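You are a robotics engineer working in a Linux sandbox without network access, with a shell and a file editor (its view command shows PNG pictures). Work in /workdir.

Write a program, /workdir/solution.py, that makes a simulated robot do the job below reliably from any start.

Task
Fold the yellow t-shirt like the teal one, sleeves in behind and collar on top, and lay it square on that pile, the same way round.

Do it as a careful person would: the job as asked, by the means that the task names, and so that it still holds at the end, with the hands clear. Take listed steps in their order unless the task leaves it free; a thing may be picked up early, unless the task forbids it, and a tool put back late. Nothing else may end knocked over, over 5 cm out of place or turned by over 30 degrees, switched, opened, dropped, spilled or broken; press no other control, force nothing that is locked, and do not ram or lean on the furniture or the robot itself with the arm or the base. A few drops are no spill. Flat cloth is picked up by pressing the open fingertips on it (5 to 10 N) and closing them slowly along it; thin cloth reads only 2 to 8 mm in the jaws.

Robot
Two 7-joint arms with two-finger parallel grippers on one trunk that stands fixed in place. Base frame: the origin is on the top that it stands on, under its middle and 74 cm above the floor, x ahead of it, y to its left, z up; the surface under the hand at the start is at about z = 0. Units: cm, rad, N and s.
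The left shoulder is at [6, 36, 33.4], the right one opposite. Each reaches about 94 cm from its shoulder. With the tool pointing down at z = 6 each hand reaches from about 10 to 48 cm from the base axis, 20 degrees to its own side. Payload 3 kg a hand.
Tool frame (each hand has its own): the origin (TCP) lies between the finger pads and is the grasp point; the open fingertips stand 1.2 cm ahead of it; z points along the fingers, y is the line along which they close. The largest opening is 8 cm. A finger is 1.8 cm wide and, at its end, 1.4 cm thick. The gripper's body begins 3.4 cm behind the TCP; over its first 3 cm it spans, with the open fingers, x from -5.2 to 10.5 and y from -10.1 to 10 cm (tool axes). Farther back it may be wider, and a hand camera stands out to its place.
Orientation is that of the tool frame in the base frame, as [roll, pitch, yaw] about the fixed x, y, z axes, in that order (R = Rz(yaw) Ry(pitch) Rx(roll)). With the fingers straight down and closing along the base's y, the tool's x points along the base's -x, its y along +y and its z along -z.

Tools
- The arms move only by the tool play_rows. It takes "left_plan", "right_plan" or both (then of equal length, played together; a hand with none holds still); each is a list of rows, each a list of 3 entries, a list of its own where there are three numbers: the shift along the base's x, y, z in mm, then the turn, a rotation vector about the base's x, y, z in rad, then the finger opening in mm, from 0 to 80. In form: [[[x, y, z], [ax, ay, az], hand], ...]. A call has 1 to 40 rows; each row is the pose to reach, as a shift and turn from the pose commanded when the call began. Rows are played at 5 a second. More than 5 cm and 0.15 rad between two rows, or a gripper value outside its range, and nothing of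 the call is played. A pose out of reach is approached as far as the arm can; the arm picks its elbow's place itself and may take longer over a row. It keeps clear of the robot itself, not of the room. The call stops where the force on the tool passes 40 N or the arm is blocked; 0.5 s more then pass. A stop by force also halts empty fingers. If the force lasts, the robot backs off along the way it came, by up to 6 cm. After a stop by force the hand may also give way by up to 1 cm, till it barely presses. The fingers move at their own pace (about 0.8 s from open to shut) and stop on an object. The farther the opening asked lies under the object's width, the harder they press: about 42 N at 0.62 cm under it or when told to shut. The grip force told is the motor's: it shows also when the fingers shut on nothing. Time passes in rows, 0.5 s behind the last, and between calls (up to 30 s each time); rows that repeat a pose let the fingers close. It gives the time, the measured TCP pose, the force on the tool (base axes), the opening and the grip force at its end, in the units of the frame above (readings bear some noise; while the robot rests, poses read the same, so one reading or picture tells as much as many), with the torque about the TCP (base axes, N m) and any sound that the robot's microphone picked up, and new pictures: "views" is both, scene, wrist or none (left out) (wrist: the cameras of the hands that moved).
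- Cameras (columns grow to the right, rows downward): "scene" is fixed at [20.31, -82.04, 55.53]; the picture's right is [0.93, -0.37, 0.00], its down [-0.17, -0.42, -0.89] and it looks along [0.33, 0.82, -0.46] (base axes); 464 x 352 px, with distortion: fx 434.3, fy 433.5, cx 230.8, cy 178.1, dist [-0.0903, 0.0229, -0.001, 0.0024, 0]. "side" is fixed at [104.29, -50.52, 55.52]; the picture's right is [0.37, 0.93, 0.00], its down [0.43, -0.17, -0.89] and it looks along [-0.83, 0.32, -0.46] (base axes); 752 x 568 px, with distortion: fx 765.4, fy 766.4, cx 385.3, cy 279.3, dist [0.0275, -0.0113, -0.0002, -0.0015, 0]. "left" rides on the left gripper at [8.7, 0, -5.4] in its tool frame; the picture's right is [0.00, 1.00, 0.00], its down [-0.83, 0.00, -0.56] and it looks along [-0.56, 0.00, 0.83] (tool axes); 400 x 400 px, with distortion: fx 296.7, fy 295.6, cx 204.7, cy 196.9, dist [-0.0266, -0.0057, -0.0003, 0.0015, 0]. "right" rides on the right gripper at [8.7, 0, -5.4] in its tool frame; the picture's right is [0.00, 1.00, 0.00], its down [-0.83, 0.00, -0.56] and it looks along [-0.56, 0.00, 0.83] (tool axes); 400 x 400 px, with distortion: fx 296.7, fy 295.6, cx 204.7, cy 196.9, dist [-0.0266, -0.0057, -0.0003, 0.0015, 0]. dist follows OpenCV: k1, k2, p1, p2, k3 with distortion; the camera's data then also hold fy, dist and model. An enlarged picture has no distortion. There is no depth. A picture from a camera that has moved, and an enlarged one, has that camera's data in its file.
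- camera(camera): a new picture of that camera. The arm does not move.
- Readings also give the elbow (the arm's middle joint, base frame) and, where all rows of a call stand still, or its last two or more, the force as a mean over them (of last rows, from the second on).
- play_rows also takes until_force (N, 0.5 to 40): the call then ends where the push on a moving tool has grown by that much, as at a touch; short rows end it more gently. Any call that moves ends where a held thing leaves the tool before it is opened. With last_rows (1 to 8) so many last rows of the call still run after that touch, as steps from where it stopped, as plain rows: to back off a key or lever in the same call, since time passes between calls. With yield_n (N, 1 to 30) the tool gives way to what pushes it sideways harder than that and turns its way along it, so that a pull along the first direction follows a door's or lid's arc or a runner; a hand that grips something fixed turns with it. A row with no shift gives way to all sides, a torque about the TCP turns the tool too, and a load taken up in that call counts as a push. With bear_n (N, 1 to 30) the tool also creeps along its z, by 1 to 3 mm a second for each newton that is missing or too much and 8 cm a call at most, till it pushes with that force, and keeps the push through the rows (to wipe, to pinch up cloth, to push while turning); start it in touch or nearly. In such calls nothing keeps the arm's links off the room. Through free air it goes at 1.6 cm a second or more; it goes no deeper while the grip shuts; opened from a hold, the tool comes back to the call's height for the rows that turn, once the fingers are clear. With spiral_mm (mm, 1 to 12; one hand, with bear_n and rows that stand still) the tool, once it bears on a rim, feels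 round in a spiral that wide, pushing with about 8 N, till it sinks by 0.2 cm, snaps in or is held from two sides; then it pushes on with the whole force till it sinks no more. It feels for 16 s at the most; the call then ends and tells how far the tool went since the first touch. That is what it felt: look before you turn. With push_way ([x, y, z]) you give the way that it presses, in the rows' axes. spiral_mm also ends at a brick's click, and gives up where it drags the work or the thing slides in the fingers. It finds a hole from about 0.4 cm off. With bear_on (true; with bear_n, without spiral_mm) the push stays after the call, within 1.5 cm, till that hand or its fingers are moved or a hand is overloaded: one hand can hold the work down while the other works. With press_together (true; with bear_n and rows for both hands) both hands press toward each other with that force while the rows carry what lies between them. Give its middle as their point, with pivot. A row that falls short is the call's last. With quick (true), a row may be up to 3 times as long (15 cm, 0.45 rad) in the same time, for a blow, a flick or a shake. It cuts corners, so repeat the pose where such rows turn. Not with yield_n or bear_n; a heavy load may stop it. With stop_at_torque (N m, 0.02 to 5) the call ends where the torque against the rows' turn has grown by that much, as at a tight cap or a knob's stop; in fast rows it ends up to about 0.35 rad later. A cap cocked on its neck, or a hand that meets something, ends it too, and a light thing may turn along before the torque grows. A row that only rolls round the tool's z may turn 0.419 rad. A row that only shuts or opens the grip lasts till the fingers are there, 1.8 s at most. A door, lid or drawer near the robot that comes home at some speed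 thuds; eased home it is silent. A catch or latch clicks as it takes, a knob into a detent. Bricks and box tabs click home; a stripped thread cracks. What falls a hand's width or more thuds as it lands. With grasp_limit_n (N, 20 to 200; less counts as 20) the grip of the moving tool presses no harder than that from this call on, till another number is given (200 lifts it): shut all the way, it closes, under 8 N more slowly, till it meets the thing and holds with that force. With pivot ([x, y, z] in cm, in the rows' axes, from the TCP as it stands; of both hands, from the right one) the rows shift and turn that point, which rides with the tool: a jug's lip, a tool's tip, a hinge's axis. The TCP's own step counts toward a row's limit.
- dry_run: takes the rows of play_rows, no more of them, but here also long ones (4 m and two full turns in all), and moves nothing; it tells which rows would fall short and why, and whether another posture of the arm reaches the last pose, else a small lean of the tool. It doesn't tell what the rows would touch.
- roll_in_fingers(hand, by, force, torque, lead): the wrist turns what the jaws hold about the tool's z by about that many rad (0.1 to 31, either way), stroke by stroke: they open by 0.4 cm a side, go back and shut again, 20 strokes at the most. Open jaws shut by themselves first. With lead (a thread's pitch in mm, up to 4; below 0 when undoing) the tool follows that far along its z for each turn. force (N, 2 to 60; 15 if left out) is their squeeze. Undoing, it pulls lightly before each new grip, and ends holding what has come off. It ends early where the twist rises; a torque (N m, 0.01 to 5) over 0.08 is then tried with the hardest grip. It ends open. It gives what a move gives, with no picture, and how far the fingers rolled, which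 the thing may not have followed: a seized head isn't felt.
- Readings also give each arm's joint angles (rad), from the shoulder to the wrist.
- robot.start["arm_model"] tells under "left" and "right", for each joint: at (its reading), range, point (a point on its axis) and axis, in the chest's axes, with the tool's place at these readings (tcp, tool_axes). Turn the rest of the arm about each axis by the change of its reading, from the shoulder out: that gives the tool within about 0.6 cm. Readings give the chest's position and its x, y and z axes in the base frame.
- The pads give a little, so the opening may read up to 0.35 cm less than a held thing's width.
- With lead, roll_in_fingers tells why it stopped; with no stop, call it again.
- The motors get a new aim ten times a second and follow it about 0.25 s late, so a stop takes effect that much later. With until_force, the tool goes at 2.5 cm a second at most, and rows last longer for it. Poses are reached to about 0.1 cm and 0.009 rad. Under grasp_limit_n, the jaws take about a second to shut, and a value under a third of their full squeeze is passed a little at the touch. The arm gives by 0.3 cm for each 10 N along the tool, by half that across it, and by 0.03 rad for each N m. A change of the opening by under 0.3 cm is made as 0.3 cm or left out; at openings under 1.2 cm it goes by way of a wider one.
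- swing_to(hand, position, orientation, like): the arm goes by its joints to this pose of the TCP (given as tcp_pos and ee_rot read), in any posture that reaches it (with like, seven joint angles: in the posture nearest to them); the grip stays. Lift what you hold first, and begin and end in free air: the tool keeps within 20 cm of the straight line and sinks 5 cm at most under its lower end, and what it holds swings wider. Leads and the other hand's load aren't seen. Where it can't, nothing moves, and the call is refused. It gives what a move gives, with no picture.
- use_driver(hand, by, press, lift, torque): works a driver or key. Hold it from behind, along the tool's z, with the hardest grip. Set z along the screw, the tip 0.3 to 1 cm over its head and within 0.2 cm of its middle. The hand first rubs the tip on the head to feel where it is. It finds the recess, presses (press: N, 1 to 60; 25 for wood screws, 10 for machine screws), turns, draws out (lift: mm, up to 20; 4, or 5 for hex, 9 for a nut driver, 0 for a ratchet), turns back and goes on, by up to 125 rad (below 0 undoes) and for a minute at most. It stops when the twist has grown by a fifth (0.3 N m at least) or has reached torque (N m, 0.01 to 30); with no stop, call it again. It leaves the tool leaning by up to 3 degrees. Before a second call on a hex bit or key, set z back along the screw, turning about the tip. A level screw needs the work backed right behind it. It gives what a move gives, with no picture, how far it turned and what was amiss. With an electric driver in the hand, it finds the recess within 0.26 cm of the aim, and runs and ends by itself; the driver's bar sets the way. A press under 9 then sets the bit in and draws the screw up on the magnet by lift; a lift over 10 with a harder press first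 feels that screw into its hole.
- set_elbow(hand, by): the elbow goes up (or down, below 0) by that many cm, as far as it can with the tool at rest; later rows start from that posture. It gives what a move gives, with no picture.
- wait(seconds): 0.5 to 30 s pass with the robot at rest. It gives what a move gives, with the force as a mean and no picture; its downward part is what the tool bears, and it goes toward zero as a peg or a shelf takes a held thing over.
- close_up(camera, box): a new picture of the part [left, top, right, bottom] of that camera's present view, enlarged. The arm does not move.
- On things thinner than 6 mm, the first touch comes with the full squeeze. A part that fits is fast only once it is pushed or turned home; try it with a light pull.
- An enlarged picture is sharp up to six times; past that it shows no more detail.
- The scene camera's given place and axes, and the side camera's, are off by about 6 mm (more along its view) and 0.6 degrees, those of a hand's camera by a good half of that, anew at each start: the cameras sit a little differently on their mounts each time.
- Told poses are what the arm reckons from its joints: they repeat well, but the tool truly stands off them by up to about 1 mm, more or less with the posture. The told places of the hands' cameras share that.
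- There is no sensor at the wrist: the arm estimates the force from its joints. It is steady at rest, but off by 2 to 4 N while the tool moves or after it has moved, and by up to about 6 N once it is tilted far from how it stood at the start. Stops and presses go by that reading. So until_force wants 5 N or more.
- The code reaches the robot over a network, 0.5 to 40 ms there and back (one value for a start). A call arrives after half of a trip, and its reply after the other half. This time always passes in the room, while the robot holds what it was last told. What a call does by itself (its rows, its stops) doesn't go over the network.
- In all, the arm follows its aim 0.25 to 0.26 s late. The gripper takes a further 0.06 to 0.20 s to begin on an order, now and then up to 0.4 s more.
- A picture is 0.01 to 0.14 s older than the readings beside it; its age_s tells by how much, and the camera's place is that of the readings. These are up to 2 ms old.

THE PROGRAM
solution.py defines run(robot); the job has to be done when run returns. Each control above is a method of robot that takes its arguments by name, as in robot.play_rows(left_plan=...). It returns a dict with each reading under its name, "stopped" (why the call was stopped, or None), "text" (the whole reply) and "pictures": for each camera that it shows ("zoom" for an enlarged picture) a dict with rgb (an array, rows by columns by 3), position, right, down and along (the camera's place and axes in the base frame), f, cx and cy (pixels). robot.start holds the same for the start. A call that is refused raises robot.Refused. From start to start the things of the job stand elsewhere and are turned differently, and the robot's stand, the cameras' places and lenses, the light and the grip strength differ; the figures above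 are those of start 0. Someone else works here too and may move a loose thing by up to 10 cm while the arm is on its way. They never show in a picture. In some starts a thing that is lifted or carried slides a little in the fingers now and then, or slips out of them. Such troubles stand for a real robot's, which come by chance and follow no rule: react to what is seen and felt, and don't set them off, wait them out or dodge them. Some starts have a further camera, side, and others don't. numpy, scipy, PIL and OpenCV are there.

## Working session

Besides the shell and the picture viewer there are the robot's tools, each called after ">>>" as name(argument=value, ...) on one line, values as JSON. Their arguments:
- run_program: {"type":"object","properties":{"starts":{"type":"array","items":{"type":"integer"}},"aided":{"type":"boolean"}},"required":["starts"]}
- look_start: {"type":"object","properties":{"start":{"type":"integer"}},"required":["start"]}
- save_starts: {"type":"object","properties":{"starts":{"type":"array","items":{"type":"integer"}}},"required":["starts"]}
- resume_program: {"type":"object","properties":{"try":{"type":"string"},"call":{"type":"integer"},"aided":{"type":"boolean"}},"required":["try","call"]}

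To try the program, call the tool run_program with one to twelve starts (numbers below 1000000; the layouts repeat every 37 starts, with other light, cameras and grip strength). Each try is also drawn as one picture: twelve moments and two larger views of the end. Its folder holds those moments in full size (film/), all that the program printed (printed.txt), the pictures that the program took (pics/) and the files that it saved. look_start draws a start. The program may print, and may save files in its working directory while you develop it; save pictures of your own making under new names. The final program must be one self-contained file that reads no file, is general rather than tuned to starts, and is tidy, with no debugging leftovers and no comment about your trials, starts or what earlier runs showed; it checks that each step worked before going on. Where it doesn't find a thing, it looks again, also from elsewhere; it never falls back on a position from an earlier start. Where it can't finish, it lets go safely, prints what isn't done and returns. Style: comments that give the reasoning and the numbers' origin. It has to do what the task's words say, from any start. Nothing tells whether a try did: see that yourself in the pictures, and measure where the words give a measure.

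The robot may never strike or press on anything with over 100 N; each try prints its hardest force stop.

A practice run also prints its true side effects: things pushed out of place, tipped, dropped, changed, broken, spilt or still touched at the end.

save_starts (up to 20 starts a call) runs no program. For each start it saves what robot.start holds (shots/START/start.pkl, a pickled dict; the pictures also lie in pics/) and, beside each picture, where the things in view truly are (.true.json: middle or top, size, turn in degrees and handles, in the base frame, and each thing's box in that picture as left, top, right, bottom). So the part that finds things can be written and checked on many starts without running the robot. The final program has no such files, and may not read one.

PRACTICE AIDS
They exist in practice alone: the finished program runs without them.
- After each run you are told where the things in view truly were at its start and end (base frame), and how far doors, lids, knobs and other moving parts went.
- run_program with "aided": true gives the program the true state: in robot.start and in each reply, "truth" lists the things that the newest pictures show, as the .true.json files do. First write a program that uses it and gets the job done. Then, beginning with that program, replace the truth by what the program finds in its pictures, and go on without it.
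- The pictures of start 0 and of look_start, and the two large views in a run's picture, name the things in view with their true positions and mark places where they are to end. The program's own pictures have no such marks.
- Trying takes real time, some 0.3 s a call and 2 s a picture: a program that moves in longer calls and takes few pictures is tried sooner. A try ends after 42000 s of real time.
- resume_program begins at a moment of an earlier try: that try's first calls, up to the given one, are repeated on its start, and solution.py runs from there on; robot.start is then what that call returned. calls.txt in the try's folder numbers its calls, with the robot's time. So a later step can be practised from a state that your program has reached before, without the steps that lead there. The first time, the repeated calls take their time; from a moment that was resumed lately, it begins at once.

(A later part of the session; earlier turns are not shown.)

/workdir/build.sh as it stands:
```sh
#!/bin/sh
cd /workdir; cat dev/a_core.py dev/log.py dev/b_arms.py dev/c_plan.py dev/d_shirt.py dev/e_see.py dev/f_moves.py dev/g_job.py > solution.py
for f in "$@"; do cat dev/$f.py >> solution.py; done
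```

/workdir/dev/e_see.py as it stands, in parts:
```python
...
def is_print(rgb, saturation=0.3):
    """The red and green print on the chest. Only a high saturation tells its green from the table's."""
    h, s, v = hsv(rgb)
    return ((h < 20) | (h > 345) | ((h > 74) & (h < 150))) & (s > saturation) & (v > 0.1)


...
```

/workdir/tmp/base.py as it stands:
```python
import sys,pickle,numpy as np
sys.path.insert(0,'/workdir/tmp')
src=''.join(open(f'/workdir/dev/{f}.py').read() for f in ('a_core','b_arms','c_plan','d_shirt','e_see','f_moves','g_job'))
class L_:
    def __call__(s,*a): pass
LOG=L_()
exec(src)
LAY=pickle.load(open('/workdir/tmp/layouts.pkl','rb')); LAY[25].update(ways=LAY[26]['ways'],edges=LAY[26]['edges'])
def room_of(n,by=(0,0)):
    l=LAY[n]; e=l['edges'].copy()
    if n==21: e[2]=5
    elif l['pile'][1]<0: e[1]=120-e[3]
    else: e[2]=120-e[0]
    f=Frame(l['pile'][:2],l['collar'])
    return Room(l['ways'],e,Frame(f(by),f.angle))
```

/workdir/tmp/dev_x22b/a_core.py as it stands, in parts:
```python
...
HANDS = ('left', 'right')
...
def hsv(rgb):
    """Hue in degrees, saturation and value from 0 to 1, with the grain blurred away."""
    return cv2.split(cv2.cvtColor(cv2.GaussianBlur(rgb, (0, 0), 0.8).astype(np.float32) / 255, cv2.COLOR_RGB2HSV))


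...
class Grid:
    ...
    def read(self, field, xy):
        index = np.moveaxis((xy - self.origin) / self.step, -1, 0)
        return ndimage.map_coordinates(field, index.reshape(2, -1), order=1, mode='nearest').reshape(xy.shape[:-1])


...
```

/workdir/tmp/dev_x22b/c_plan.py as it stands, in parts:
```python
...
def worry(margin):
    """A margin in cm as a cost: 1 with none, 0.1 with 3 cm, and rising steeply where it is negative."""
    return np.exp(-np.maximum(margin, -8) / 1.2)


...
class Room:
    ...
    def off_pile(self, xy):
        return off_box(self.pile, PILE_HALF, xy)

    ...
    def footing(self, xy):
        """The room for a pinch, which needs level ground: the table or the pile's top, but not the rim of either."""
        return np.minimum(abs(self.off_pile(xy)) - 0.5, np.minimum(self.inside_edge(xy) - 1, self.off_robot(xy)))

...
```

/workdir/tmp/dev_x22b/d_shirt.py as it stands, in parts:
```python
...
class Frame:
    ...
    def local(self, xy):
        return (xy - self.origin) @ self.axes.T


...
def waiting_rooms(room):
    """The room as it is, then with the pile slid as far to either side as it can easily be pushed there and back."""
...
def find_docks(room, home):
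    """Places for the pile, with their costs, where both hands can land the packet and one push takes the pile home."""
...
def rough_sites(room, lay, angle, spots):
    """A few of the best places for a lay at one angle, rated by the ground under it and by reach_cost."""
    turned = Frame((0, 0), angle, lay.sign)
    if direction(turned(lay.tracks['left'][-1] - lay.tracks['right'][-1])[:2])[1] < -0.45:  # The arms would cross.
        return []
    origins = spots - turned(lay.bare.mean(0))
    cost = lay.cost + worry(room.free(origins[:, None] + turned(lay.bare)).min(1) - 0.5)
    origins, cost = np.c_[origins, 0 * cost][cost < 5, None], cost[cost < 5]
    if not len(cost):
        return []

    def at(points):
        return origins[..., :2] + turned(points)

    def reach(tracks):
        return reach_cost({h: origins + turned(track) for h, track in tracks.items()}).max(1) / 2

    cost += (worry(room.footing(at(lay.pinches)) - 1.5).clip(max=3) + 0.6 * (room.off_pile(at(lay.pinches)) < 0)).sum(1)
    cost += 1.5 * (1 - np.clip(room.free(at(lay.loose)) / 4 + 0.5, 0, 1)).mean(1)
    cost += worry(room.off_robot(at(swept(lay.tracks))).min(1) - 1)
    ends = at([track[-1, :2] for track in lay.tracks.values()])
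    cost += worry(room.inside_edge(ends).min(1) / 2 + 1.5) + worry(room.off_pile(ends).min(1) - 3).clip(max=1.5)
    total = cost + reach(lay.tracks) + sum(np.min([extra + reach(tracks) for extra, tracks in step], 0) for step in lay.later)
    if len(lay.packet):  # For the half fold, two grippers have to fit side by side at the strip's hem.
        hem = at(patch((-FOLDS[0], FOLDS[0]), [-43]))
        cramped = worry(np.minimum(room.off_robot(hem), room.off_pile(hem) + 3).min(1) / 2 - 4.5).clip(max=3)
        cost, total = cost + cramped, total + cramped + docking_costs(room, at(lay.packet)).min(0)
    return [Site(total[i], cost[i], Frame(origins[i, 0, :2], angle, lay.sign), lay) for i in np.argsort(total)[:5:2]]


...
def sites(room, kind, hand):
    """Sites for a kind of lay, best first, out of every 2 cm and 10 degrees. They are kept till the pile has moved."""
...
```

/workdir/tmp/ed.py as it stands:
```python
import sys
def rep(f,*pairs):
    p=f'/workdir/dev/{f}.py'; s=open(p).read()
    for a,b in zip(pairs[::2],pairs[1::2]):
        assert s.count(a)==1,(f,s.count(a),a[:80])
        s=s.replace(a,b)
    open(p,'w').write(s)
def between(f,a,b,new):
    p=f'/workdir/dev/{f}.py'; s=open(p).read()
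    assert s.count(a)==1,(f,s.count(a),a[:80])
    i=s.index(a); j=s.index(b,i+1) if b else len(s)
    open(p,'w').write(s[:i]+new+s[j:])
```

```bash
cd /workdir; grep -n "" tmp/mock/x_start5/log.txt | sed -n 88,112p | cut -c1-260; sed -n 1,60p tmp/mock.py
```

```text
88:m29 t=63.7 real=103 rows=swing l:[46.3, 44.3, 18.5, -1.9, 0.0, -0.0] F[0, 0, 0] w8.0 e76 q[0]  
89:m30 t=65.7 real=103 rows=swing r:[49.4, 15.6, 18.5, 1.7, 0.0, 0.0] F[0, 0, 0] w8.0 e63 q[0]  
90:plan cost 1.58 extra 1.08 tries 0 swings 1
91:m31 t=67.0 real=103 rows=4 l:[44.3, 40.8, 10.5, -1.9, 0.0, -0.0] F[0, 0, 0] w5.5 e76 q[0] r:[47.4, 19.1, 10.5, 1.7, 0.0, 0.0] F[0, 0, 0] w5.5 e58 q[0]  
92:m32 t=68.3 real=103 rows=4 l:[44.3, 40.8, 1.6, -1.9, 0.0, -0.0] F[0, 0, 0] w3.0 e75 q[0] r:[47.4, 19.1, 1.6, 1.7, 0.0, 0.0] F[0, 0, 0] w3.0 e54 q[0]  
93:m33 t=72.1 real=103 rows=4 l:[44.3, 40.8, 1.3, -1.9, 0.0, -0.0] F[0, 0, 0] w0.4 e75 q[0] r:[47.4, 19.1, 1.3, 1.7, 0.0, 0.0] F[0, 0, 0] w0.4 e54 q[0] {'bear_n': 8, 'push_way': [0, 0, -1]} 
94:END LAY shoulders [26.47, 12.71] 220 drag 7
95:m34 t=75.4 real=103 rows=14 l:[41.8, 40.4, 44.0, -1.4, 0.0, 0.0] F[0, 0, 0] w0.4 e73 q[0] r:[56.2, 22.8, 44.0, 2.3, 0.2, 0.2] F[0, 0, 0] w0.4 e62 q[0]  
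96:m35 t=79.3 real=103 rows=17 l:[6.7, 10.5, 2.7, -1.4, -0.1, 0.3] F[0, 0, 0] w0.4 e67 q[0] r:[21.2, -6.5, 2.7, 2.3, -0.2, 0.2] F[0, 0, 0] w0.4 e67 q[0]  
97:m36 t=80.0 real=103 rows=1 l:[6.7, 10.5, 2.7, -1.4, -0.1, 0.3] F[0, 0, 0] w3.2 e67 q[0] r:[21.2, -6.5, 2.7, 2.3, -0.2, 0.2] F[0, 0, 0] w3.2 e67 q[0]  
98:m37 t=81.1 real=103 rows=3 l:[7.4, 7.0, 14.2, -1.4, -0.1, 0.3] F[0, 0, 0] w8.0 e75 q[0] r:[23.1, -8.8, 14.3, 2.3, -0.2, 0.2] F[0, 0, 0] w8.0 e76 q[0]  
99:m38 t=83.1 real=103 rows=swing l:[27.6, 27.3, 48.8, -1.7, 0.0, 0.2] F[0, 0, 0] w8.0 e76 q[0]  
100:m39 t=85.1 real=103 rows=swing r:[27.8, -11.1, 50.0, 1.6, 0.0, -0.1] F[0, 0, 0] w8.0 e78 q[0]  
101:LOOK open PICS 
102:area 1491 print 40.0
103:tops [(0.09, 1), (0.09, -1)] corners [(0.17, [32.8, 39.4]), (0.24, [53.9, 14.4]), (0.72, [35.3, -13.0]), (0.74, [2.7, 26.1])]
104:   flat? [32.82, 39.38] 0.07 0.11 -0.64 -0.01
105:  side 1.0 flaw 0.09 chord 37.8 inside 1.22
106:   flat? [53.85, 14.42] 0.08 -0.24 -0.62 -0.02
107:  side -1.0 flaw 0.1 chord 38.02 inside 1.15
108:  limit side 12.69 7.1
109:m40 t=87.1 real=106 rows=swing l:[48.3, 18.9, 18.5, -2.4, -0.0, -0.0] F[0, 0, 0] w8.0 e74 q[0]  
110:m41 t=89.1 real=106 rows=swing r:[21.6, -2.7, 18.5, 0.7, 0.0, 0.0] F[0, 0, 0] w8.0 e76 q[0]  
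111:plan cost 7.1 extra 7.0 tries 0 swings 1
112:m42 t=90.4 real=106 rows=4 l:[48.3, 18.9, 10.5, -2.4, -0.0, -0.0] F[0, 0, 0] w5.5 e73 q[0] r:[19.6, -6.2, 10.5, 0.7, 0.0, 0.0] F[0, 0, 0] w5.5 e73 q[0]  
import sys,os,pickle,time,numpy as np,cv2
from scipy.spatial.transform import Rotation as R
sys.path.insert(0,'/workdir')
L=pickle.load(open('/workdir/tmp/layouts.pkl','rb')); L[25].update(ways=L[26]['ways'],edges=L[26]['edges'])
class Refused(Exception): pass
class Mock:
    Refused=Refused; mock=True
    def __init__(s,n,sol):
        s.sol=sol; d=pickle.load(open(f'/workdir/shots/{n%37}/start.pkl','rb')); s.l=L[n%37]; s.t=0
        s.e=s.l['edges'].copy()
        if n%37==21: s.e[2]=5
        elif s.l['pile'][1]<0: s.e[1]=120-s.e[3]
        else: s.e[2]=120-s.e[0]
        s.p={h:np.array(d[h+'_tcp_pos']) for h in('left','right')}; s.r={h:R.from_euler('xyz',d[h+'_ee_rot']) for h in s.p}; s.w={h:8.0 for h in s.p}
        s.poly=np.array(s.l['heap']['corners'])[:,:2]; s.start=d
    def pic(s,h):
        M=s.r[h].as_matrix(); c=dict(position=s.p[h]+M@[8.7,0,-5.4],right=M@[0,1,0],down=M@[-.829,0,-.56],along=M@[-.56,0,.829],f=296.7,cx=200,cy=200)
        v,u=np.indices((400,400)); d=c['along']+((u-c['cx'])/c['f'])[...,None]*c['right']+((v-c['cy'])/c['f'])[...,None]*c['down']
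        P=(c['position']+d*(-c['position'][2]/np.minimum(d[...,2:],-1e-3)))[...,:2]
        im=np.zeros((400,400,3),np.uint8); im[:]=(120,100,80); im[(P@s.l['ways'].T<s.e).all(-1)]=(90,120,95)
        def fill(poly,z,col):
            Q=(c['position']+d*((z-c['position'][2])/np.minimum(d[...,2:],-1e-3)))[...,:2]
            m=np.zeros((1600,1600),np.uint8); cv2.fillPoly(m,[np.int32(np.round((np.array(poly)+80)*10))],1)
            q=((Q+80)*10).astype(np.float32); im[cv2.remap(m,q[...,0],q[...,1],cv2.INTER_NEAREST)>0]=col
        fill(s.sol.Frame(s.l['pile'],s.l['collar'])(s.sol.PILE_OUTLINE),4,(40,120,125)); fill(s.poly,0.3,(190,160,50))
        return dict(c,rgb=im)
    def reply(s,cams=()):
        o=dict(time_s=s.t,stopped=None,text='',pictures={h:s.pic(h) for h in cams})
        for h in s.p: o.update({h+'_tcp_pos':s.p[h].round(2).tolist(),h+'_ee_rot':s.r[h].as_euler('xyz').tolist(),h+'_width':s.w[h],h+'_force':[0,0,0],h+'_elbow':[0,0,0]})
        return o
    def dry_run(s,**k):
        assert all(len(v)<=40 for v in k.values()); return dict(text='every row is in reach')
    def camera(s,camera): return s.reply([camera])
    def wait(s,seconds): s.t+=seconds; return s.reply()
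    def swing_to(s,hand,position,orientation,like): s.p[hand]=np.array(position); s.r[hand]=R.from_euler('xyz',orientation); s.t+=2; return s.reply()
    def play_rows(s,views=None,**k):
        hs=[h for h in s.p if h+'_plan' in k]
        for h in hs:
            rows=k[h+'_plan']; assert 1<=len(rows)<=40
            last=(np.zeros(3),R.identity())
            for a,b,g in rows:
                a=np.array(a)/10; b=R.from_rotvec(b); assert 0<=g<=80
                assert np.linalg.norm(a-last[0])<=5 and (b*last[1].inv()).magnitude()<=0.15,('row',a-last[0],(b*last[1].inv()).magnitude())
                last=(a,b)
            s.p[h]=s.p[h]+a; s.r[h]=b*s.r[h]; s.w[h]=max(g/10,0.4)
            if 'bear_n' in k: s.p[h][2]-=0.3
        s.t+=len(rows)*0.2+0.5+(2.5 if 'bear_n' in k else 0)
        return s.reply(hs if views in('wrist','both') else ())
def go(n):
    d=f'/workdir/tmp/mock/x_start{n}'; os.makedirs(d,exist_ok=True); os.chdir(d)
    if os.path.exists('log.txt'): os.remove('log.txt')
    sys.modules.pop('solution',None); import solution
    m=Mock(n,solution); t=time.time(); solution.run(m); print(n,'sim',round(m.t),'cpu',round(time.time()-t,1))
if __name__=='__main__':
    for n in sys.argv[1:]: go(int(n))
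```

```bash
cd /workdir; cat tmp/t111.py; grep -h "SIDE berth" runs/03[0-3]_start*/log.txt | wc -l; for d in runs/03[0-3]_start*; do s=${d##*start}; echo $d L$((s%37)) $(grep -hE "^(room|SIDE berth)" $d/log.txt | cut -c1-70 | tr '\n' '|') $(grep -h "^END [dl]" $d/log.txt|cut -c1-20); done | grep -E " L(1|2|5|6|8|10|13|16|23|34) "
```

```text
exec(open('/workdir/tmp/base.py').read())
import time
def desc(s,y=-21): return f"{s.total:.1f} {s.frame([0,y]).round().astype(int).tolist()}/{np.degrees(s.frame.angle):.0f}{'+' if s.frame.sign>0 else '-'} d{s.lay.drag}"
def show(room,tag):
    print(tag,room.pile.origin.round(),'docks',[(round(float(c),1),home.local(d.origin).round().astype(int).tolist()) for c,d in sorted(room.docks,key=lambda d:d[0])[:3]])
    for kind in KINDS:
        best={}
        for h in HANDS:
            for s in sites(room,kind,h):
                best.setdefault((h[0],s.frame.sign) if kind=='side' else h[0],s)
        print('    ',kind,' | '.join(f"{k[0]} {desc(s,0 if kind=='wide' else -21)}" for k,s in sorted(best.items(),key=lambda kv:kv[1].total)),flush=True)
KINDS=os.environ.get('KINDS','side hem shoulders wide').split() if 'os' in dir() else None
import os
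KINDS=os.environ.get('KINDS','side hem shoulders wide').split()
for n in map(int,sys.argv[1:]):
    r=room_of(n); home=r.pile
    rooms=list(waiting_rooms(r))
    for room in (rooms[1:] if home.origin[1]>0 and n!=21 else rooms[:1]):
        t=time.time(); room.docks=find_docks(room,home)
        show(room,f'{n} edges {r.edges[[0,3]]} waiting {home.local(room.pile.origin).round()}'); print('     %.0f s'%(time.time()-t))
47
runs/030_start223 L1 room 0.12 [69.0, 30.0, 35.0, 40.0] [51.09, 17.43] 143|SIDE berth [48.0, 26.0] 320 -1 drag 14 last True|SIDE berth [48.0, 26.0] 320 -1 drag 14 last True| END done
runs/030_start227 L5 room 0.12 [83.0, 34.0, 21.0, 35.0] [57.33, 30.27] 141|SIDE berth [38.0, 6.0] 40 1 drag 4 last True|
runs/030_start235 L13 room 0.09 [64.0, 29.0, 40.0, 40.0] [46.32, 11.2] 140|
runs/030_start256 L34 room 0.11 [67.0, 35.0, 21.0, 35.0] [43.55, 18.18] 140|SIDE berth [32.0, 26.0] 70 -1 drag 14 last True|
runs/031_start260 L1 room 0.11 [68.0, 29.0, 38.0, 40.0] [50.25, 18.02] 144|SIDE berth [26.0, 6.0] 130 -1 drag 9 last True|
runs/031_start261 L2 room 0.12 [58.0, 29.0, 38.0, 40.0] [44.27, 10.7] 134|SIDE berth [26.0, -6.0] 230 1 drag 9 last True|
runs/031_start264 L5 room 0.1 [83.0, 35.0, 21.0, 35.0] [57.48, 30.31] 141|
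runs/031_start265 L6 room 0.1 [83.0, 36.0, 20.0, 34.0] [58.28, 31.86] 139|SIDE berth [40.0, 8.0] 40 1 drag 4 last True|
runs/031_start267 L8 room 0.09 [68.0, 30.0, 39.0, 39.0] [46.77, 14.73] 142|SIDE berth [48.0, 26.0] 320 -1 drag 14 last True| END done
runs/031_start269 L10 room 0.11 [82.0, 35.0, 21.0, 34.0] [51.46, 26.62] 147|SIDE berth [40.0, 8.0] 40 1 drag 4 last True| END done
runs/031_start272 L13 room 0.1 [63.0, 30.0, 40.0, 40.0] [45.72, 11.51] 140|
runs/031_start275 L16 room 0.11 [67.0, 29.0, 41.0, 40.0] [48.02, 16.42] 136|SIDE berth [48.0, 26.0] 320 -1 drag 14 last True| END done
runs/031_start282 L23 room 0.09 [68.0, 31.0, 39.0, 39.0] [49.04, 17.52] 143|SIDE berth [26.0, 6.0] 130 -1 drag 9 last True|
runs/031_start293 L34 room 0.13 [67.0, 35.0, 21.0, 34.0] [43.37, 18.26] 140|SIDE berth [46.0, 30.0] 320 -1 drag 9 last True|
runs/031_start309 L13 room 0.1 [62.0, 29.0, 37.0, 40.0] [45.44, 11.4] 140|SIDE berth [48.0, 24.0] 320 -1 drag 14 last True| END done
runs/032_start335 L2 room 0.11 [58.0, 29.0, 40.0, 40.0] [43.99, 10.81] 134|SIDE berth [26.0, 2.0] 290 1 drag 14 last True| END done
runs/032_start338 L5 room 0.1 [83.0, 34.0, 21.0, 35.0] [57.29, 30.86] 141|SIDE berth [38.0, 6.0] 40 1 drag 4 last True| END done
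runs/032_start346 L13 room 0.12 [62.0, 30.0, 41.0, 40.0] [45.02, 11.09] 140|SIDE berth [48.0, 24.0] 320 -1 drag 14 last True| END done
runs/033_start372 L2 room 0.11 [58.0, 29.0, 40.0, 40.0] [44.2, 10.97] 134|SIDE berth [46.0, 20.0] 320 -1 drag 4 last True| END done
runs/033_start378 L8 room 0.1 [67.0, 29.0, 39.0, 40.0] [46.51, 14.2] 142|SIDE berth [50.0, 12.0] 50 1 drag 4 last True|
runs/033_start404 L34 room 0.12 [67.0, 35.0, 21.0, 35.0] [43.73, 17.96] 140|SIDE berth [48.0, 30.0] 320 -1 drag 9 last True| END done
```

```bash
cd /workdir; cat tmp/base.py; cat > tmp/t150.py <<'EOF'
exec(open('/workdir/tmp/base.py').read())
import time
def desc(room,s): return f"{s.total:.1f} {s.frame([0,-21]).round().astype(int).tolist()}/{np.degrees(s.frame.angle):.0f}{'+' if s.frame.sign>0 else '-'} d{s.lay.drag} foot{room.footing(s.frame(s.lay.pinches)).round(1).tolist()}"
REAL={5:[83,34,21,35],2:[58,29,40,40],34:[67,35,21,35],13:[62,30,41,40],1:[69,30,35,40],8:[67,29,39,40],10:[82,35,21,34],6:[83,36,20,34],16:[67,29,41,40],23:[68,31,39,39]}
for n in map(int,sys.argv[1:]):
    r=room_of(n); home=r.pile
    if n in REAL: r.edges=np.array(REAL[n],float)
    rooms=list(waiting_rooms(r))
    for room in (rooms[1:] if home.origin[1]>0 and n!=21 else rooms[:1]):
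        room.docks=find_docks(room,home)
        print(n,'waiting',home.local(room.pile.origin).round())
        best={}
        for h in HANDS:
            for s in sites(room,'side',h): best.setdefault((h[0],s.frame.sign),[]).append(s)
        for k,ss in best.items(): print('    ',k[0],' | '.join(desc(room,s) for s in ss[:2]),flush=True)
EOF
(OMP_NUM_THREADS=1 timeout 550 python tmp/t150.py 5 2 34 13 0 4 > tmp/m1.txt 2>&1 &  OMP_NUM_THREADS=1 timeout 550 python tmp/t150.py 1 8 10 11 18 21 22 > tmp/m2.txt 2>&1; wait); cat tmp/m1.txt tmp/m2.txt
```

```text
import sys,pickle,numpy as np
sys.path.insert(0,'/workdir/tmp')
src=''.join(open(f'/workdir/dev/{f}.py').read() for f in ('a_core','b_arms','c_plan','d_shirt','e_see','f_moves','g_job'))
class L_:
    def __call__(s,*a): pass
LOG=L_()
exec(src)
LAY=pickle.load(open('/workdir/tmp/layouts.pkl','rb')); LAY[25].update(ways=LAY[26]['ways'],edges=LAY[26]['edges'])
def room_of(n,by=(0,0)):
    l=LAY[n]; e=l['edges'].copy()
    if n==21: e[2]=5
    elif l['pile'][1]<0: e[1]=120-e[3]
    else: e[2]=120-e[0]
    f=Frame(l['pile'][:2],l['collar'])
    return Room(l['ways'],e,Frame(f(by),f.angle))
5 waiting [-48.  -0.]
     l 9.7 [48, 28]/10- d9 foot[-3.9, 5.1, 2.5] | 9.9 [48, 30]/10- d9 foot[-2.5, 6.7, 4.0]
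     r 7.7 [50, 30]/310- d14 foot[8.5, 10.5, 3.9] | 7.8 [48, 28]/310- d14 foot[5.7, 8.7, 3.8]
     r 144.5 [48, 28]/170+ d14 foot[5.3, -4.4, 13.5] | 144.8 [48, 28]/170+ d9 foot[5.3, -4.4, 13.5]
5 waiting [12. -0.]
     l 5.6 [40, 6]/50+ d4 foot[14.8, 10.0, 14.1] | 9.0 [42, 8]/50+ d4 foot[16.2, 12.2, 11.3]
     l 10.4 [30, 14]/70- d14 foot[6.7, 0.9, 12.0] | 10.7 [30, 14]/70- d9 foot[6.7, 0.9, 12.0]
     r 7.1 [32, 10]/250+ d14 foot[-6.2, 9.8, 2.1] | 7.4 [32, 10]/250+ d9 foot[-6.2, 9.8, 2.1]
2 waiting [-30.  -0.]
     l 12.6 [42, 20]/330- d14 foot[5.8, 12.0, 3.7] | 13.3 [42, 20]/330- d4 foot[5.8, 12.0, 3.7]
     l 22.8 [42, 18]/120+ d9 foot[9.9, 4.6, 11.0] | 25.9 [44, 20]/130+ d9 foot[7.0, 3.2, 11.9]
     r 8.7 [46, 20]/320- d4 foot[6.2, 11.8, 2.1] | 9.1 [46, 22]/320- d9 foot[7.6, 10.4, 3.5]
     r 57.1 [24, 20]/220+ d14 foot[1.0, 7.1, 0.0] | 57.4 [24, 20]/220+ d9 foot[1.0, 7.1, 0.0]
2 waiting [12. -0.]
     l 7.5 [26, 4]/130- d9 foot[3.7, 2.0, 11.3] | 10.2 [28, 4]/130- d4 foot[2.3, 0.6, 12.9]
     r 9.6 [24, 0]/290+ d14 foot[3.3, 6.7, 1.7] | 9.9 [24, 0]/290+ d9 foot[3.3, 6.7, 1.7]
34 waiting [-33.   0.]
     l 13.6 [34, 26]/60- d14 foot[8.1, 5.4, 3.9] | 13.9 [34, 26]/60- d9 foot[8.1, 5.4, 3.9]
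     l 63.8 [46, 16]/60+ d4 foot[15.8, -0.0, 7.7]
     r 8.3 [48, 30]/310- d14 foot[10.1, 8.5, 4.5] | 8.6 [48, 30]/310- d9 foot[10.1, 8.5, 4.5]
     r 382.8 [44, 26]/160+ d9 foot[3.7, -3.4, 13.4] | 397.2 [42, 26]/160+ d4 foot[2.4, -2.0, 11.8]
34 waiting [15. -0.]
     l 12.0 [28, 2]/60- d14 foot[-4.3, -4.1, 8.5] | 12.0 [30, 2]/60- d9 foot[-5.7, -5.5, 7.2]
     r 10.0 [24, 0]/240+ d14 foot[-7.9, 7.8, 2.7] | 10.3 [24, 0]/240+ d9 foot[-7.9, 7.8, 2.7]
13 waiting [-30.  -0.]
     l 18.3 [32, 24]/70- d14 foot[2.7, 7.4, 1.1] | 18.6 [32, 24]/70- d9 foot[2.7, 7.4, 1.1]
     l 20.4 [44, 20]/130+ d9 foot[9.8, 3.2, 11.9] | 20.6 [44, 20]/130+ d4 foot[9.8, 3.2, 11.9]
     r 5.7 [48, 24]/320- d9 foot[8.3, 10.9, 3.5] | 5.8 [46, 24]/320- d9 foot[7.0, 9.2, 4.9]
13 waiting [15. -0.]
     l 8.2 [26, 4]/130- d9 foot[4.4, 2.0, 11.3] | 10.8 [26, 2]/90- d14 foot[2.2, -2.9, 5.0]
     r 10.0 [22, 0]/280+ d14 foot[2.1, 6.9, 3.2] | 10.1 [22, 0]/290+ d14 foot[4.8, 11.1, 3.1]
0 waiting [0. 0.]
     l 1.8 [42, -6]/140+ d4 foot[14.0, 14.7, 16.6] | 1.9 [44, -6]/140+ d4 foot[15.2, 16.1, 18.6]
     l 2.1 [32, -12]/150- d9 foot[5.0, 5.1, 16.9] | 2.1 [34, -14]/150- d9 foot[5.0, 5.1, 18.5]
     r 3.4 [28, -6]/230+ d4 foot[10.0, 2.0, 7.9] | 3.6 [28, -4]/220+ d4 foot[7.2, 3.2, 10.7]
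     r 4.5 [34, -14]/170- d9 foot[11.5, 1.0, 12.8] | 4.8 [34, -14]/170- d4 foot[11.5, 1.0, 12.8]
4 waiting [0. 0.]
     l 2.1 [42, -4]/140+ d4 foot[15.6, 13.3, 16.5] | 2.2 [44, -6]/140+ d4 foot[14.8, 10.5, 18.6]
     l 2.6 [32, -12]/140- d9 foot[2.3, 7.3, 16.1] | 2.9 [32, -12]/140- d4 foot[2.3, 7.3, 16.1]
     r 3.7 [30, -6]/220+ d4 foot[7.7, 2.5, 7.4] | 4.0 [28, -4]/220+ d4 foot[7.8, 2.5, 10.2]
     r 6.9 [34, -10]/180- d4 foot[12.4, -3.5, 10.8] | 9.4 [36, -12]/170- d4 foot[8.4, -2.6, 14.8]
1 waiting [-36.  -0.]
     l 8.7 [40, 22]/60- d9 foot[7.4, 5.4, 4.1] | 9.1 [38, 24]/60- d9 foot[8.2, 5.8, 4.2]
     l 18.1 [44, 20]/130+ d4 foot[10.3, 3.7, 11.9] | 25.1 [46, 20]/130+ d9 foot[9.5, 2.3, 13.7]
     r 4.3 [50, 26]/310- d14 foot[8.0, 11.0, 6.0] | 4.4 [50, 26]/320- d14 foot[9.2, 11.7, 4.3]
1 waiting [12.  0.]
     l 7.5 [38, -2]/40+ d4 foot[12.1, 7.8, 5.3]
     l 9.7 [26, 2]/60- d14 foot[2.8, 2.4, 10.1] | 9.8 [26, 2]/90- d14 foot[7.1, -2.6, 8.7]
     r 8.2 [26, 0]/260+ d14 foot[-3.6, 5.6, 2.4] | 8.5 [26, 0]/260+ d9 foot[-3.6, 5.6, 2.4]
8 waiting [-33.   0.]
     l 9.6 [38, 24]/50- d9 foot[7.8, 4.7, 3.3] | 9.8 [38, 22]/60- d9 foot[7.6, 6.0, 3.6]
     l 23.5 [44, 20]/130+ d4 foot[9.4, 3.7, 11.9] | 34.9 [46, 22]/130+ d14 foot[10.9, 3.8, 13.0]
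     r 4.3 [50, 26]/310- d14 foot[9.6, 11.0, 6.0] | 4.5 [48, 24]/320- d9 foot[8.0, 10.9, 4.3]
8 waiting [15.  0.]
     l 8.9 [28, 2]/60- d9 foot[1.4, 1.0, 7.3] | 9.2 [28, 2]/60- d4 foot[1.4, 1.0, 7.3]
     r 8.4 [24, 0]/260+ d14 foot[-2.2, 5.5, 3.8] | 8.7 [24, 0]/260+ d9 foot[-2.2, 5.5, 3.8]
10 waiting [-39.   0.]
     l 9.3 [46, 34]/0- d14 foot[1.2, 9.5, 4.9] | 9.6 [46, 34]/0- d9 foot[1.2, 9.5, 4.9]
     r 9.6 [50, 32]/310- d14 foot[7.3, 10.6, 3.5] | 9.6 [48, 30]/310- d14 foot[4.5, 8.5, 3.5]
     r 112.0 [44, 26]/190+ d14 foot[0.5, -3.6, 4.2] | 112.3 [44, 26]/190+ d9 foot[0.5, -3.6, 4.2]
10 waiting [18. -0.]
     l 7.5 [40, 8]/50+ d4 foot[14.2, 10.2, 11.8] | 9.4 [42, 8]/50+ d4 foot[16.2, 12.2, 10.6]
     l 9.8 [34, 14]/40- d9 foot[-5.1, 5.7, 7.3] | 10.0 [32, 20]/50- d14 foot[2.3, 7.8, 8.3]
     r 6.8 [30, 12]/250+ d14 foot[-4.9, 9.3, 3.6] | 7.1 [30, 12]/250+ d9 foot[-4.9, 9.3, 3.6]
11 waiting [0. 0.]
     l 2.1 [42, -6]/140+ d4 foot[13.9, 11.4, 16.6] | 2.2 [44, -6]/140+ d4 foot[12.9, 10.0, 18.6]
     l 2.5 [30, -12]/150- d14 foot[5.7, 6.4, 15.0] | 2.8 [32, -10]/150- d4 foot[2.8, 3.5, 17.4]
     r 4.2 [28, -6]/230+ d4 foot[9.0, 1.7, 4.1] | 4.3 [26, -4]/230+ d9 foot[8.9, 1.6, 6.9]
     r 6.6 [32, -12]/170- d4 foot[10.6, 0.7, 10.9] | 7.2 [34, -10]/180- d4 foot[11.7, -3.2, 10.8]
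18 waiting [0. 0.]
     l 2.4 [42, -4]/140+ d4 foot[14.9, 13.0, 16.5] | 2.8 [44, -6]/140+ d4 foot[12.2, 10.2, 18.6]
     l 3.1 [32, -12]/150- d9 foot[4.0, 4.1, 16.9] | 3.4 [32, -12]/150- d4 foot[4.0, 4.1, 16.9]
     r 4.4 [28, -6]/220+ d4 foot[4.9, 3.6, 6.4] | 5.0 [28, -4]/220+ d4 foot[6.3, 2.2, 7.8]
     r 7.0 [30, -12]/170- d4 foot[11.9, 1.4, 8.9] | 7.5 [46, -8]/310- d4 foot[4.0, 16.1, 12.1]
21 waiting [0. 0.]
     l 3.0 [46, -12]/70+ d9 foot[14.7, 12.5, 8.3] | 3.5 [46, -10]/70+ d4 foot[13.3, 13.5, 6.3]
     l 3.0 [34, -10]/110- d9 foot[9.9, 9.0, 6.0] | 3.0 [32, -8]/110- d14 foot[7.8, 11.0, 4.5]
     r 2.2 [38, -14]/330+ d4 foot[5.9, 11.7, 5.6] | 2.7 [36, -18]/320+ d4 foot[5.6, 12.1, 7.9]
22 waiting [0. 0.]
     l 2.0 [44, -6]/140+ d4 foot[14.3, 10.2, 18.6] | 2.2 [44, -8]/140+ d4 foot[12.5, 8.8, 18.8]
     l 2.2 [32, -10]/150- d9 foot[3.6, 3.7, 17.5] | 2.4 [30, -12]/150- d14 foot[6.4, 6.6, 15.0]
     r 3.4 [30, -6]/220+ d4 foot[6.6, 3.2, 7.0] | 3.5 [28, -6]/230+ d4 foot[9.3, 2.0, 5.4]
     r 6.6 [32, -10]/180- d4 foot[14.0, -1.4, 8.8] | 6.7 [34, -10]/180- d4 foot[12.6, -2.9, 10.8]
```

```bash
cd /workdir; cat > tmp/e3.py <<'EOF'
import sys; sys.path.insert(0,'/workdir/tmp')
from ed import *
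rep('d_shirt','''    cost += (worry(room.footing(at(lay.pinches)) - 1.5).clip(max=3) + 0.6 * (room.off_pile(at(lay.pinches)) < 0)).sum(1)
''','''    # After the side lay every pinch is needed; after the others, one without footing only narrows the choice.
    pinches, most = at(lay.pinches), 15 if len(lay.packet) else 3
    cost += (worry(room.footing(pinches) - 1.5).clip(max=most) + 0.6 * (room.off_pile(pinches) < 0)).sum(1)
''')
EOF
python tmp/e3.py; (OMP_NUM_THREADS=1 timeout 550 python tmp/t150.py 5 2 34 13 6 > tmp/m1.txt 2>&1 &  OMP_NUM_THREADS=1 timeout 550 python tmp/t150.py 1 8 10 16 23 4 > tmp/m2.txt 2>&1; wait); cat tmp/m1.txt tmp/m2.txt
```

```text
5 waiting [-48.  -0.]
     l 13.6 [32, 28]/70- d14 foot[15.4, 6.1, 19.2] | 14.0 [46, 30]/0- d14 foot[0.1, 6.7, 4.1]
     r 7.7 [50, 30]/310- d14 foot[8.5, 10.5, 3.9] | 7.8 [48, 28]/310- d14 foot[5.7, 8.7, 3.8]
     r 176.0 [44, 30]/180+ d14 foot[5.1, 0.2, 11.6] | 176.3 [44, 30]/180+ d9 foot[5.1, 0.2, 11.6]
5 waiting [12. -0.]
     l 5.6 [40, 6]/50+ d4 foot[14.8, 10.0, 14.1] | 9.0 [42, 8]/50+ d4 foot[16.2, 12.2, 11.3]
     l 10.4 [30, 14]/70- d14 foot[6.7, 0.9, 12.0] | 10.7 [30, 14]/70- d9 foot[6.7, 0.9, 12.0]
     r 7.9 [28, 18]/250+ d14 foot[2.3, 6.2, 10.7] | 8.2 [28, 18]/250+ d9 foot[2.3, 6.2, 10.7]
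2 waiting [-30.  -0.]
     l 12.6 [42, 20]/330- d14 foot[5.8, 12.0, 3.7] | 13.3 [42, 20]/330- d4 foot[5.8, 12.0, 3.7]
     l 22.8 [42, 18]/120+ d9 foot[9.9, 4.6, 11.0] | 25.9 [44, 20]/130+ d9 foot[7.0, 3.2, 11.9]
     r 8.7 [46, 20]/320- d4 foot[6.2, 11.8, 2.1] | 9.1 [46, 22]/320- d9 foot[7.6, 10.4, 3.5]
     r 57.5 [24, 20]/220+ d14 foot[1.0, 7.1, 0.0] | 57.9 [24, 20]/220+ d9 foot[1.0, 7.1, 0.0]
2 waiting [12. -0.]
     l 7.5 [26, 4]/130- d9 foot[3.7, 2.0, 11.3] | 9.9 [28, 4]/130- d9 foot[2.3, 0.6, 12.9]
     r 9.6 [24, 0]/290+ d14 foot[3.3, 6.7, 1.7] | 9.9 [24, 0]/290+ d9 foot[3.3, 6.7, 1.7]
34 waiting [-33.   0.]
     l 13.6 [34, 26]/60- d14 foot[8.1, 5.4, 3.9] | 13.9 [34, 26]/60- d9 foot[8.1, 5.4, 3.9]
     l 64.4 [46, 16]/60+ d4 foot[15.8, -0.0, 7.7] | 108.5 [44, 18]/70+ d4 foot[10.6, 0.4, 10.4]
     r 8.3 [48, 30]/310- d14 foot[10.1, 8.5, 4.5] | 8.6 [48, 30]/310- d9 foot[10.1, 8.5, 4.5]
     r 715.7 [42, 28]/160+ d4 foot[3.9, -0.5, 10.6] | 732.1 [40, 28]/160+ d4 foot[2.6, 0.9, 9.0]
34 waiting [15. -0.]
     l 12.2 [36, 0]/50+ d9 foot[14.0, 7.4, 6.6] | 15.6 [36, 2]/50+ d4 foot[12.8, 6.6, 5.1]
     l 16.0 [26, 8]/130- d9 foot[1.3, -0.2, 9.2] | 16.0 [22, 6]/70- d14 foot[5.8, 0.6, 8.6]
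     r 15.6 [32, 4]/220- d4 foot[11.8, 1.4, 6.5] | 66.9 [36, 2]/220- d9 foot[13.6, 0.3, 10.5]
     r 22.5 [26, 0]/240+ d14 foot[-9.3, 6.4, 1.3] | 22.6 [24, -2]/240+ d14 foot[-9.3, 6.4, 1.3]
13 waiting [-30.  -0.]
     l 18.3 [32, 24]/70- d14 foot[2.7, 7.4, 1.1] | 18.6 [32, 24]/70- d9 foot[2.7, 7.4, 1.1]
     l 20.4 [44, 20]/130+ d9 foot[9.8, 3.2, 11.9] | 20.6 [44, 20]/130+ d4 foot[9.8, 3.2, 11.9]
     r 5.7 [48, 24]/320- d9 foot[8.3, 10.9, 3.5] | 5.8 [46, 24]/320- d9 foot[7.0, 9.2, 4.9]
     r 232.5 [26, 18]/210+ d14 foot[3.4, 13.6, 3.7] | 232.8 [26, 18]/210+ d9 foot[3.4, 13.6, 3.7]
13 waiting [15. -0.]
     l 8.1 [28, 6]/130- d4 foot[4.2, 2.0, 11.9] | 8.2 [26, 4]/130- d9 foot[4.4, 2.0, 11.3]
     l 14.0 [36, -6]/40+ d14 foot[12.5, 7.7, 5.2]
     r 10.0 [22, 0]/280+ d14 foot[2.1, 6.9, 3.2] | 10.1 [22, 0]/290+ d14 foot[4.8, 11.1, 3.1]
6 waiting [-48.  -0.]
     l 9.3 [44, 32]/350- d14 foot[3.2, 10.0, 4.2] | 9.6 [44, 32]/350- d9 foot[3.2, 10.0, 4.2]
     r 10.1 [50, 32]/310- d14 foot[8.3, 10.6, 3.5] | 10.3 [48, 30]/310- d14 foot[5.5, 8.5, 3.5]
     r 207.6 [46, 30]/170+ d9 foot[3.6, -3.5, 12.3] | 207.9 [46, 30]/170+ d4 foot[3.6, -3.5, 12.3]
6 waiting [12.  0.]
     l 6.0 [40, 8]/50+ d4 foot[14.2, 10.2, 14.6] | 6.1 [38, 6]/50+ d4 foot[12.9, 8.0, 17.5]
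     l 9.9 [32, 16]/60- d14 foot[1.8, 2.0, 12.0] | 10.2 [30, 18]/40- d14 foot[0.5, 11.3, 12.9]
     r 11.6 [30, 18]/260+ d14 foot[-0.1, 6.1, 6.1] | 11.9 [30, 18]/260+ d9 foot[-0.1, 6.1, 6.1]
1 waiting [-36.  -0.]
     l 8.7 [40, 22]/60- d9 foot[7.4, 5.4, 4.1] | 9.1 [38, 24]/60- d9 foot[8.2, 5.8, 4.2]
     l 18.1 [44, 20]/130+ d4 foot[10.3, 3.7, 11.9] | 25.1 [46, 20]/130+ d9 foot[9.5, 2.3, 13.7]
     r 4.3 [50, 26]/310- d14 foot[8.0, 11.0, 6.0] | 4.4 [50, 26]/320- d14 foot[9.2, 11.7, 4.3]
1 waiting [12.  0.]
     l 7.4 [38, -4]/40+ d9 foot[12.9, 8.5, 6.9] | 7.5 [38, -2]/40+ d4 foot[12.1, 7.8, 5.3]
     l 7.8 [26, 4]/130- d9 foot[4.5, 2.6, 11.3] | 8.1 [28, 6]/130- d4 foot[3.2, 2.7, 11.9]
     r 8.7 [28, 4]/300+ d9 foot[7.3, 11.4, 2.8] | 9.0 [28, 4]/300+ d4 foot[7.3, 11.4, 2.8]
8 waiting [-33.   0.]
     l 9.6 [38, 24]/50- d9 foot[7.8, 4.7, 3.3] | 9.8 [38, 22]/60- d9 foot[7.6, 6.0, 3.6]
     l 23.5 [44, 20]/130+ d4 foot[9.4, 3.7, 11.9] | 34.9 [46, 22]/130+ d14 foot[10.9, 3.8, 13.0]
     r 4.3 [50, 26]/310- d14 foot[9.6, 11.0, 6.0] | 4.5 [48, 24]/320- d9 foot[8.0, 10.9, 4.3]
8 waiting [15.  0.]
     l 7.9 [26, 4]/130- d9 foot[3.4, 2.6, 11.3] | 8.0 [28, 6]/130- d4 foot[2.6, 2.7, 11.9]
     l 9.3 [36, -4]/40+ d9 foot[13.4, 6.7, 6.7] | 10.1 [36, -6]/40+ d14 foot[14.4, 7.7, 8.3]
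     r 9.4 [24, 0]/280+ d14 foot[1.2, 6.4, 2.0] | 9.4 [22, 0]/290+ d14 foot[5.3, 11.7, 3.4]
10 waiting [-39.   0.]
     l 9.3 [46, 34]/0- d14 foot[1.2, 9.5, 4.9] | 9.6 [46, 34]/0- d9 foot[1.2, 9.5, 4.9]
     r 9.6 [50, 32]/310- d14 foot[7.3, 10.6, 3.5] | 9.6 [48, 30]/310- d14 foot[4.5, 8.5, 3.5]
     r 174.0 [44, 32]/180+ d14 foot[4.1, -0.4, 12.4] | 174.3 [44, 32]/180+ d9 foot[4.1, -0.4, 12.4]
10 waiting [18. -0.]
     l 7.5 [40, 8]/50+ d4 foot[14.2, 10.2, 11.8] | 8.8 [42, 10]/50+ d4 foot[15.8, 12.5, 9.0]
     l 10.0 [32, 20]/50- d14 foot[2.3, 7.8, 8.3] | 10.3 [32, 20]/50- d9 foot[2.3, 7.8, 8.3]
     r 10.7 [26, 18]/250+ d14 foot[2.2, 6.7, 10.7] | 11.9 [28, 18]/230+ d14 foot[2.0, 10.2, 14.3]
16 waiting [-36.  -0.]
     l 9.3 [52, 12]/50+ d4 foot[13.0, 4.0, 4.0] | 10.7 [50, 12]/50+ d4 foot[14.4, 2.6, 5.4]
     l 10.3 [34, 26]/60- d14 foot[8.1, 6.8, 3.9] | 10.6 [36, 24]/60- d9 foot[8.1, 6.7, 3.9]
     r 5.0 [50, 26]/310- d14 foot[9.8, 11.0, 5.3] | 5.0 [50, 26]/320- d14 foot[10.2, 11.7, 3.5]
16 waiting [12.  0.]
     l 7.6 [26, 4]/130- d9 foot[4.1, 2.0, 11.3] | 7.9 [26, 4]/130- d4 foot[4.1, 2.0, 11.3]
     l 9.9 [36, -4]/40+ d9 foot[14.4, 6.7, 6.9] | 11.3 [36, -6]/40+ d14 foot[15.3, 7.7, 8.3]
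     r 9.3 [22, 0]/280+ d14 foot[2.1, 9.1, 3.2] | 9.4 [28, 4]/300+ d14 foot[5.8, 10.9, 2.3]
23 waiting [-36.  -0.]
     l 9.4 [34, 26]/70- d14 foot[5.9, 8.7, 4.3] | 9.6 [38, 24]/60- d4 foot[7.7, 6.3, 3.4]
     l 38.5 [46, 22]/130+ d9 foot[10.5, 2.2, 13.0] | 75.4 [48, 26]/130+ d14 foot[14.4, 3.6, 14.1]
     r 5.2 [50, 28]/310- d14 foot[10.0, 10.6, 5.7] | 5.6 [48, 28]/310- d14 foot[8.8, 8.7, 7.1]
23 waiting [12. -0.]
     l 8.0 [28, 8]/130- d4 foot[3.6, 2.4, 11.0] | 9.4 [26, 4]/130- d9 foot[3.8, 1.0, 11.3]
     l 9.8 [38, -2]/40+ d4 foot[11.6, 7.8, 5.0] | 10.3 [36, -4]/40+ d9 foot[14.2, 6.7, 7.8]
     r 10.7 [22, 0]/290+ d14 foot[3.8, 12.3, 2.1] | 10.9 [22, 0]/280+ d14 foot[1.1, 8.9, 2.2]
4 waiting [0. 0.]
     l 2.1 [42, -4]/140+ d4 foot[15.6, 13.3, 16.5] | 2.2 [44, -6]/140+ d4 foot[14.8, 10.5, 18.6]
     l 2.6 [32, -12]/140- d9 foot[2.3, 7.3, 16.1] | 2.9 [32, -12]/140- d4 foot[2.3, 7.3, 16.1]
     r 3.7 [30, -6]/220+ d4 foot[7.7, 2.5, 7.4] | 4.0 [28, -4]/220+ d4 foot[7.8, 2.5, 10.2]
     r 6.0 [46, -6]/310- d4 foot[6.9, 16.0, 13.8] | 6.2 [46, -8]/310- d4 foot[5.5, 16.1, 12.3]
```

```bash
cd /workdir; python - <<'EOF'
import sys; sys.path.insert(0,'/workdir/tmp')
from ed import *
rep('a_core','''        h, s, v = hsv(rgb)
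        vote = np.where(top,''','''        h, s, _ = hsv(rgb)
        vote = np.where(top,''')
EOF
./build.sh x17 air; (OMP_NUM_THREADS=1 timeout 560 python tmp/mock.py 5 6 34 0 > tmp/m1.txt 2>&1 &  OMP_NUM_THREADS=1 timeout 560 python tmp/mock.py 10 8 23 4 > tmp/m2.txt 2>&1; wait); cat tmp/m1.txt tmp/m2.txt;  for s in 5 6 34 0 10 8 23 4; do echo $s $(grep -E "FAILED|SETBACK|END [dl]|SIDE berth|^waiting" tmp/mock/x_start$s/log.txt | cut -c1-60| head -9 | tr '\n' '|'); done
```

```text
Not done: the shirt is not folded neatly on the pile, and there is no time to begin again
5 sim 827 cpu 177.1
6 sim 201 cpu 104.6
34 sim 210 cpu 104.3
0 sim 190 cpu 48.4
10 sim 200 cpu 109.5
8 sim 207 cpu 99.6
23 sim 210 cpu 111.1
4 sim 192 cpu 46.6
5 waiting [0.0, 0.0] 18.55|waiting [-48.0, -0.0] 14.92|waiting [12.0, 0.0] 11.28|END lost the shirt is not folded neatly on the pile, and the|
6 waiting [0.0, 0.0] 15.03|waiting [-48.0, -0.0] 15.58|waiting [9.0, -0.0] 13.98|SIDE berth [40.0, 8.0] 50 1 drag 4 last True|END done|
34 waiting [0.0, 0.0] 56.08|waiting [-33.0, -0.0] 17.85|waiting [15.0, 0.0] 28.57|SIDE berth [36.0, 26.0] 60 -1 drag 14 last True|END done|
0 waiting [0.0, 0.0] 3.95|SIDE berth [42.0, -6.0] 140 1 drag 4 last True|END done|
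10 waiting [0.0, 0.0] 31.45|waiting [-39.0, 0.0] 15.07|waiting [18.0, -0.0] 12.17|SIDE berth [40.0, 8.0] 50 1 drag 4 last True|END done|
8 waiting [0.0, 0.0] 44.57|waiting [-33.0, -0.0] 10.27|waiting [18.0, 0.0] 15.25|SIDE berth [48.0, 28.0] 320 -1 drag 9 last True|END done|
23 waiting [0.0, 0.0] 28.67|waiting [-36.0, -0.0] 9.17|waiting [12.0, 0.0] 14.06|SIDE berth [50.0, 26.0] 320 -1 drag 14 last True|END done|
4 waiting [0.0, 0.0] 5.1|SIDE berth [42.0, -4.0] 140 1 drag 4 last True|END done|
```

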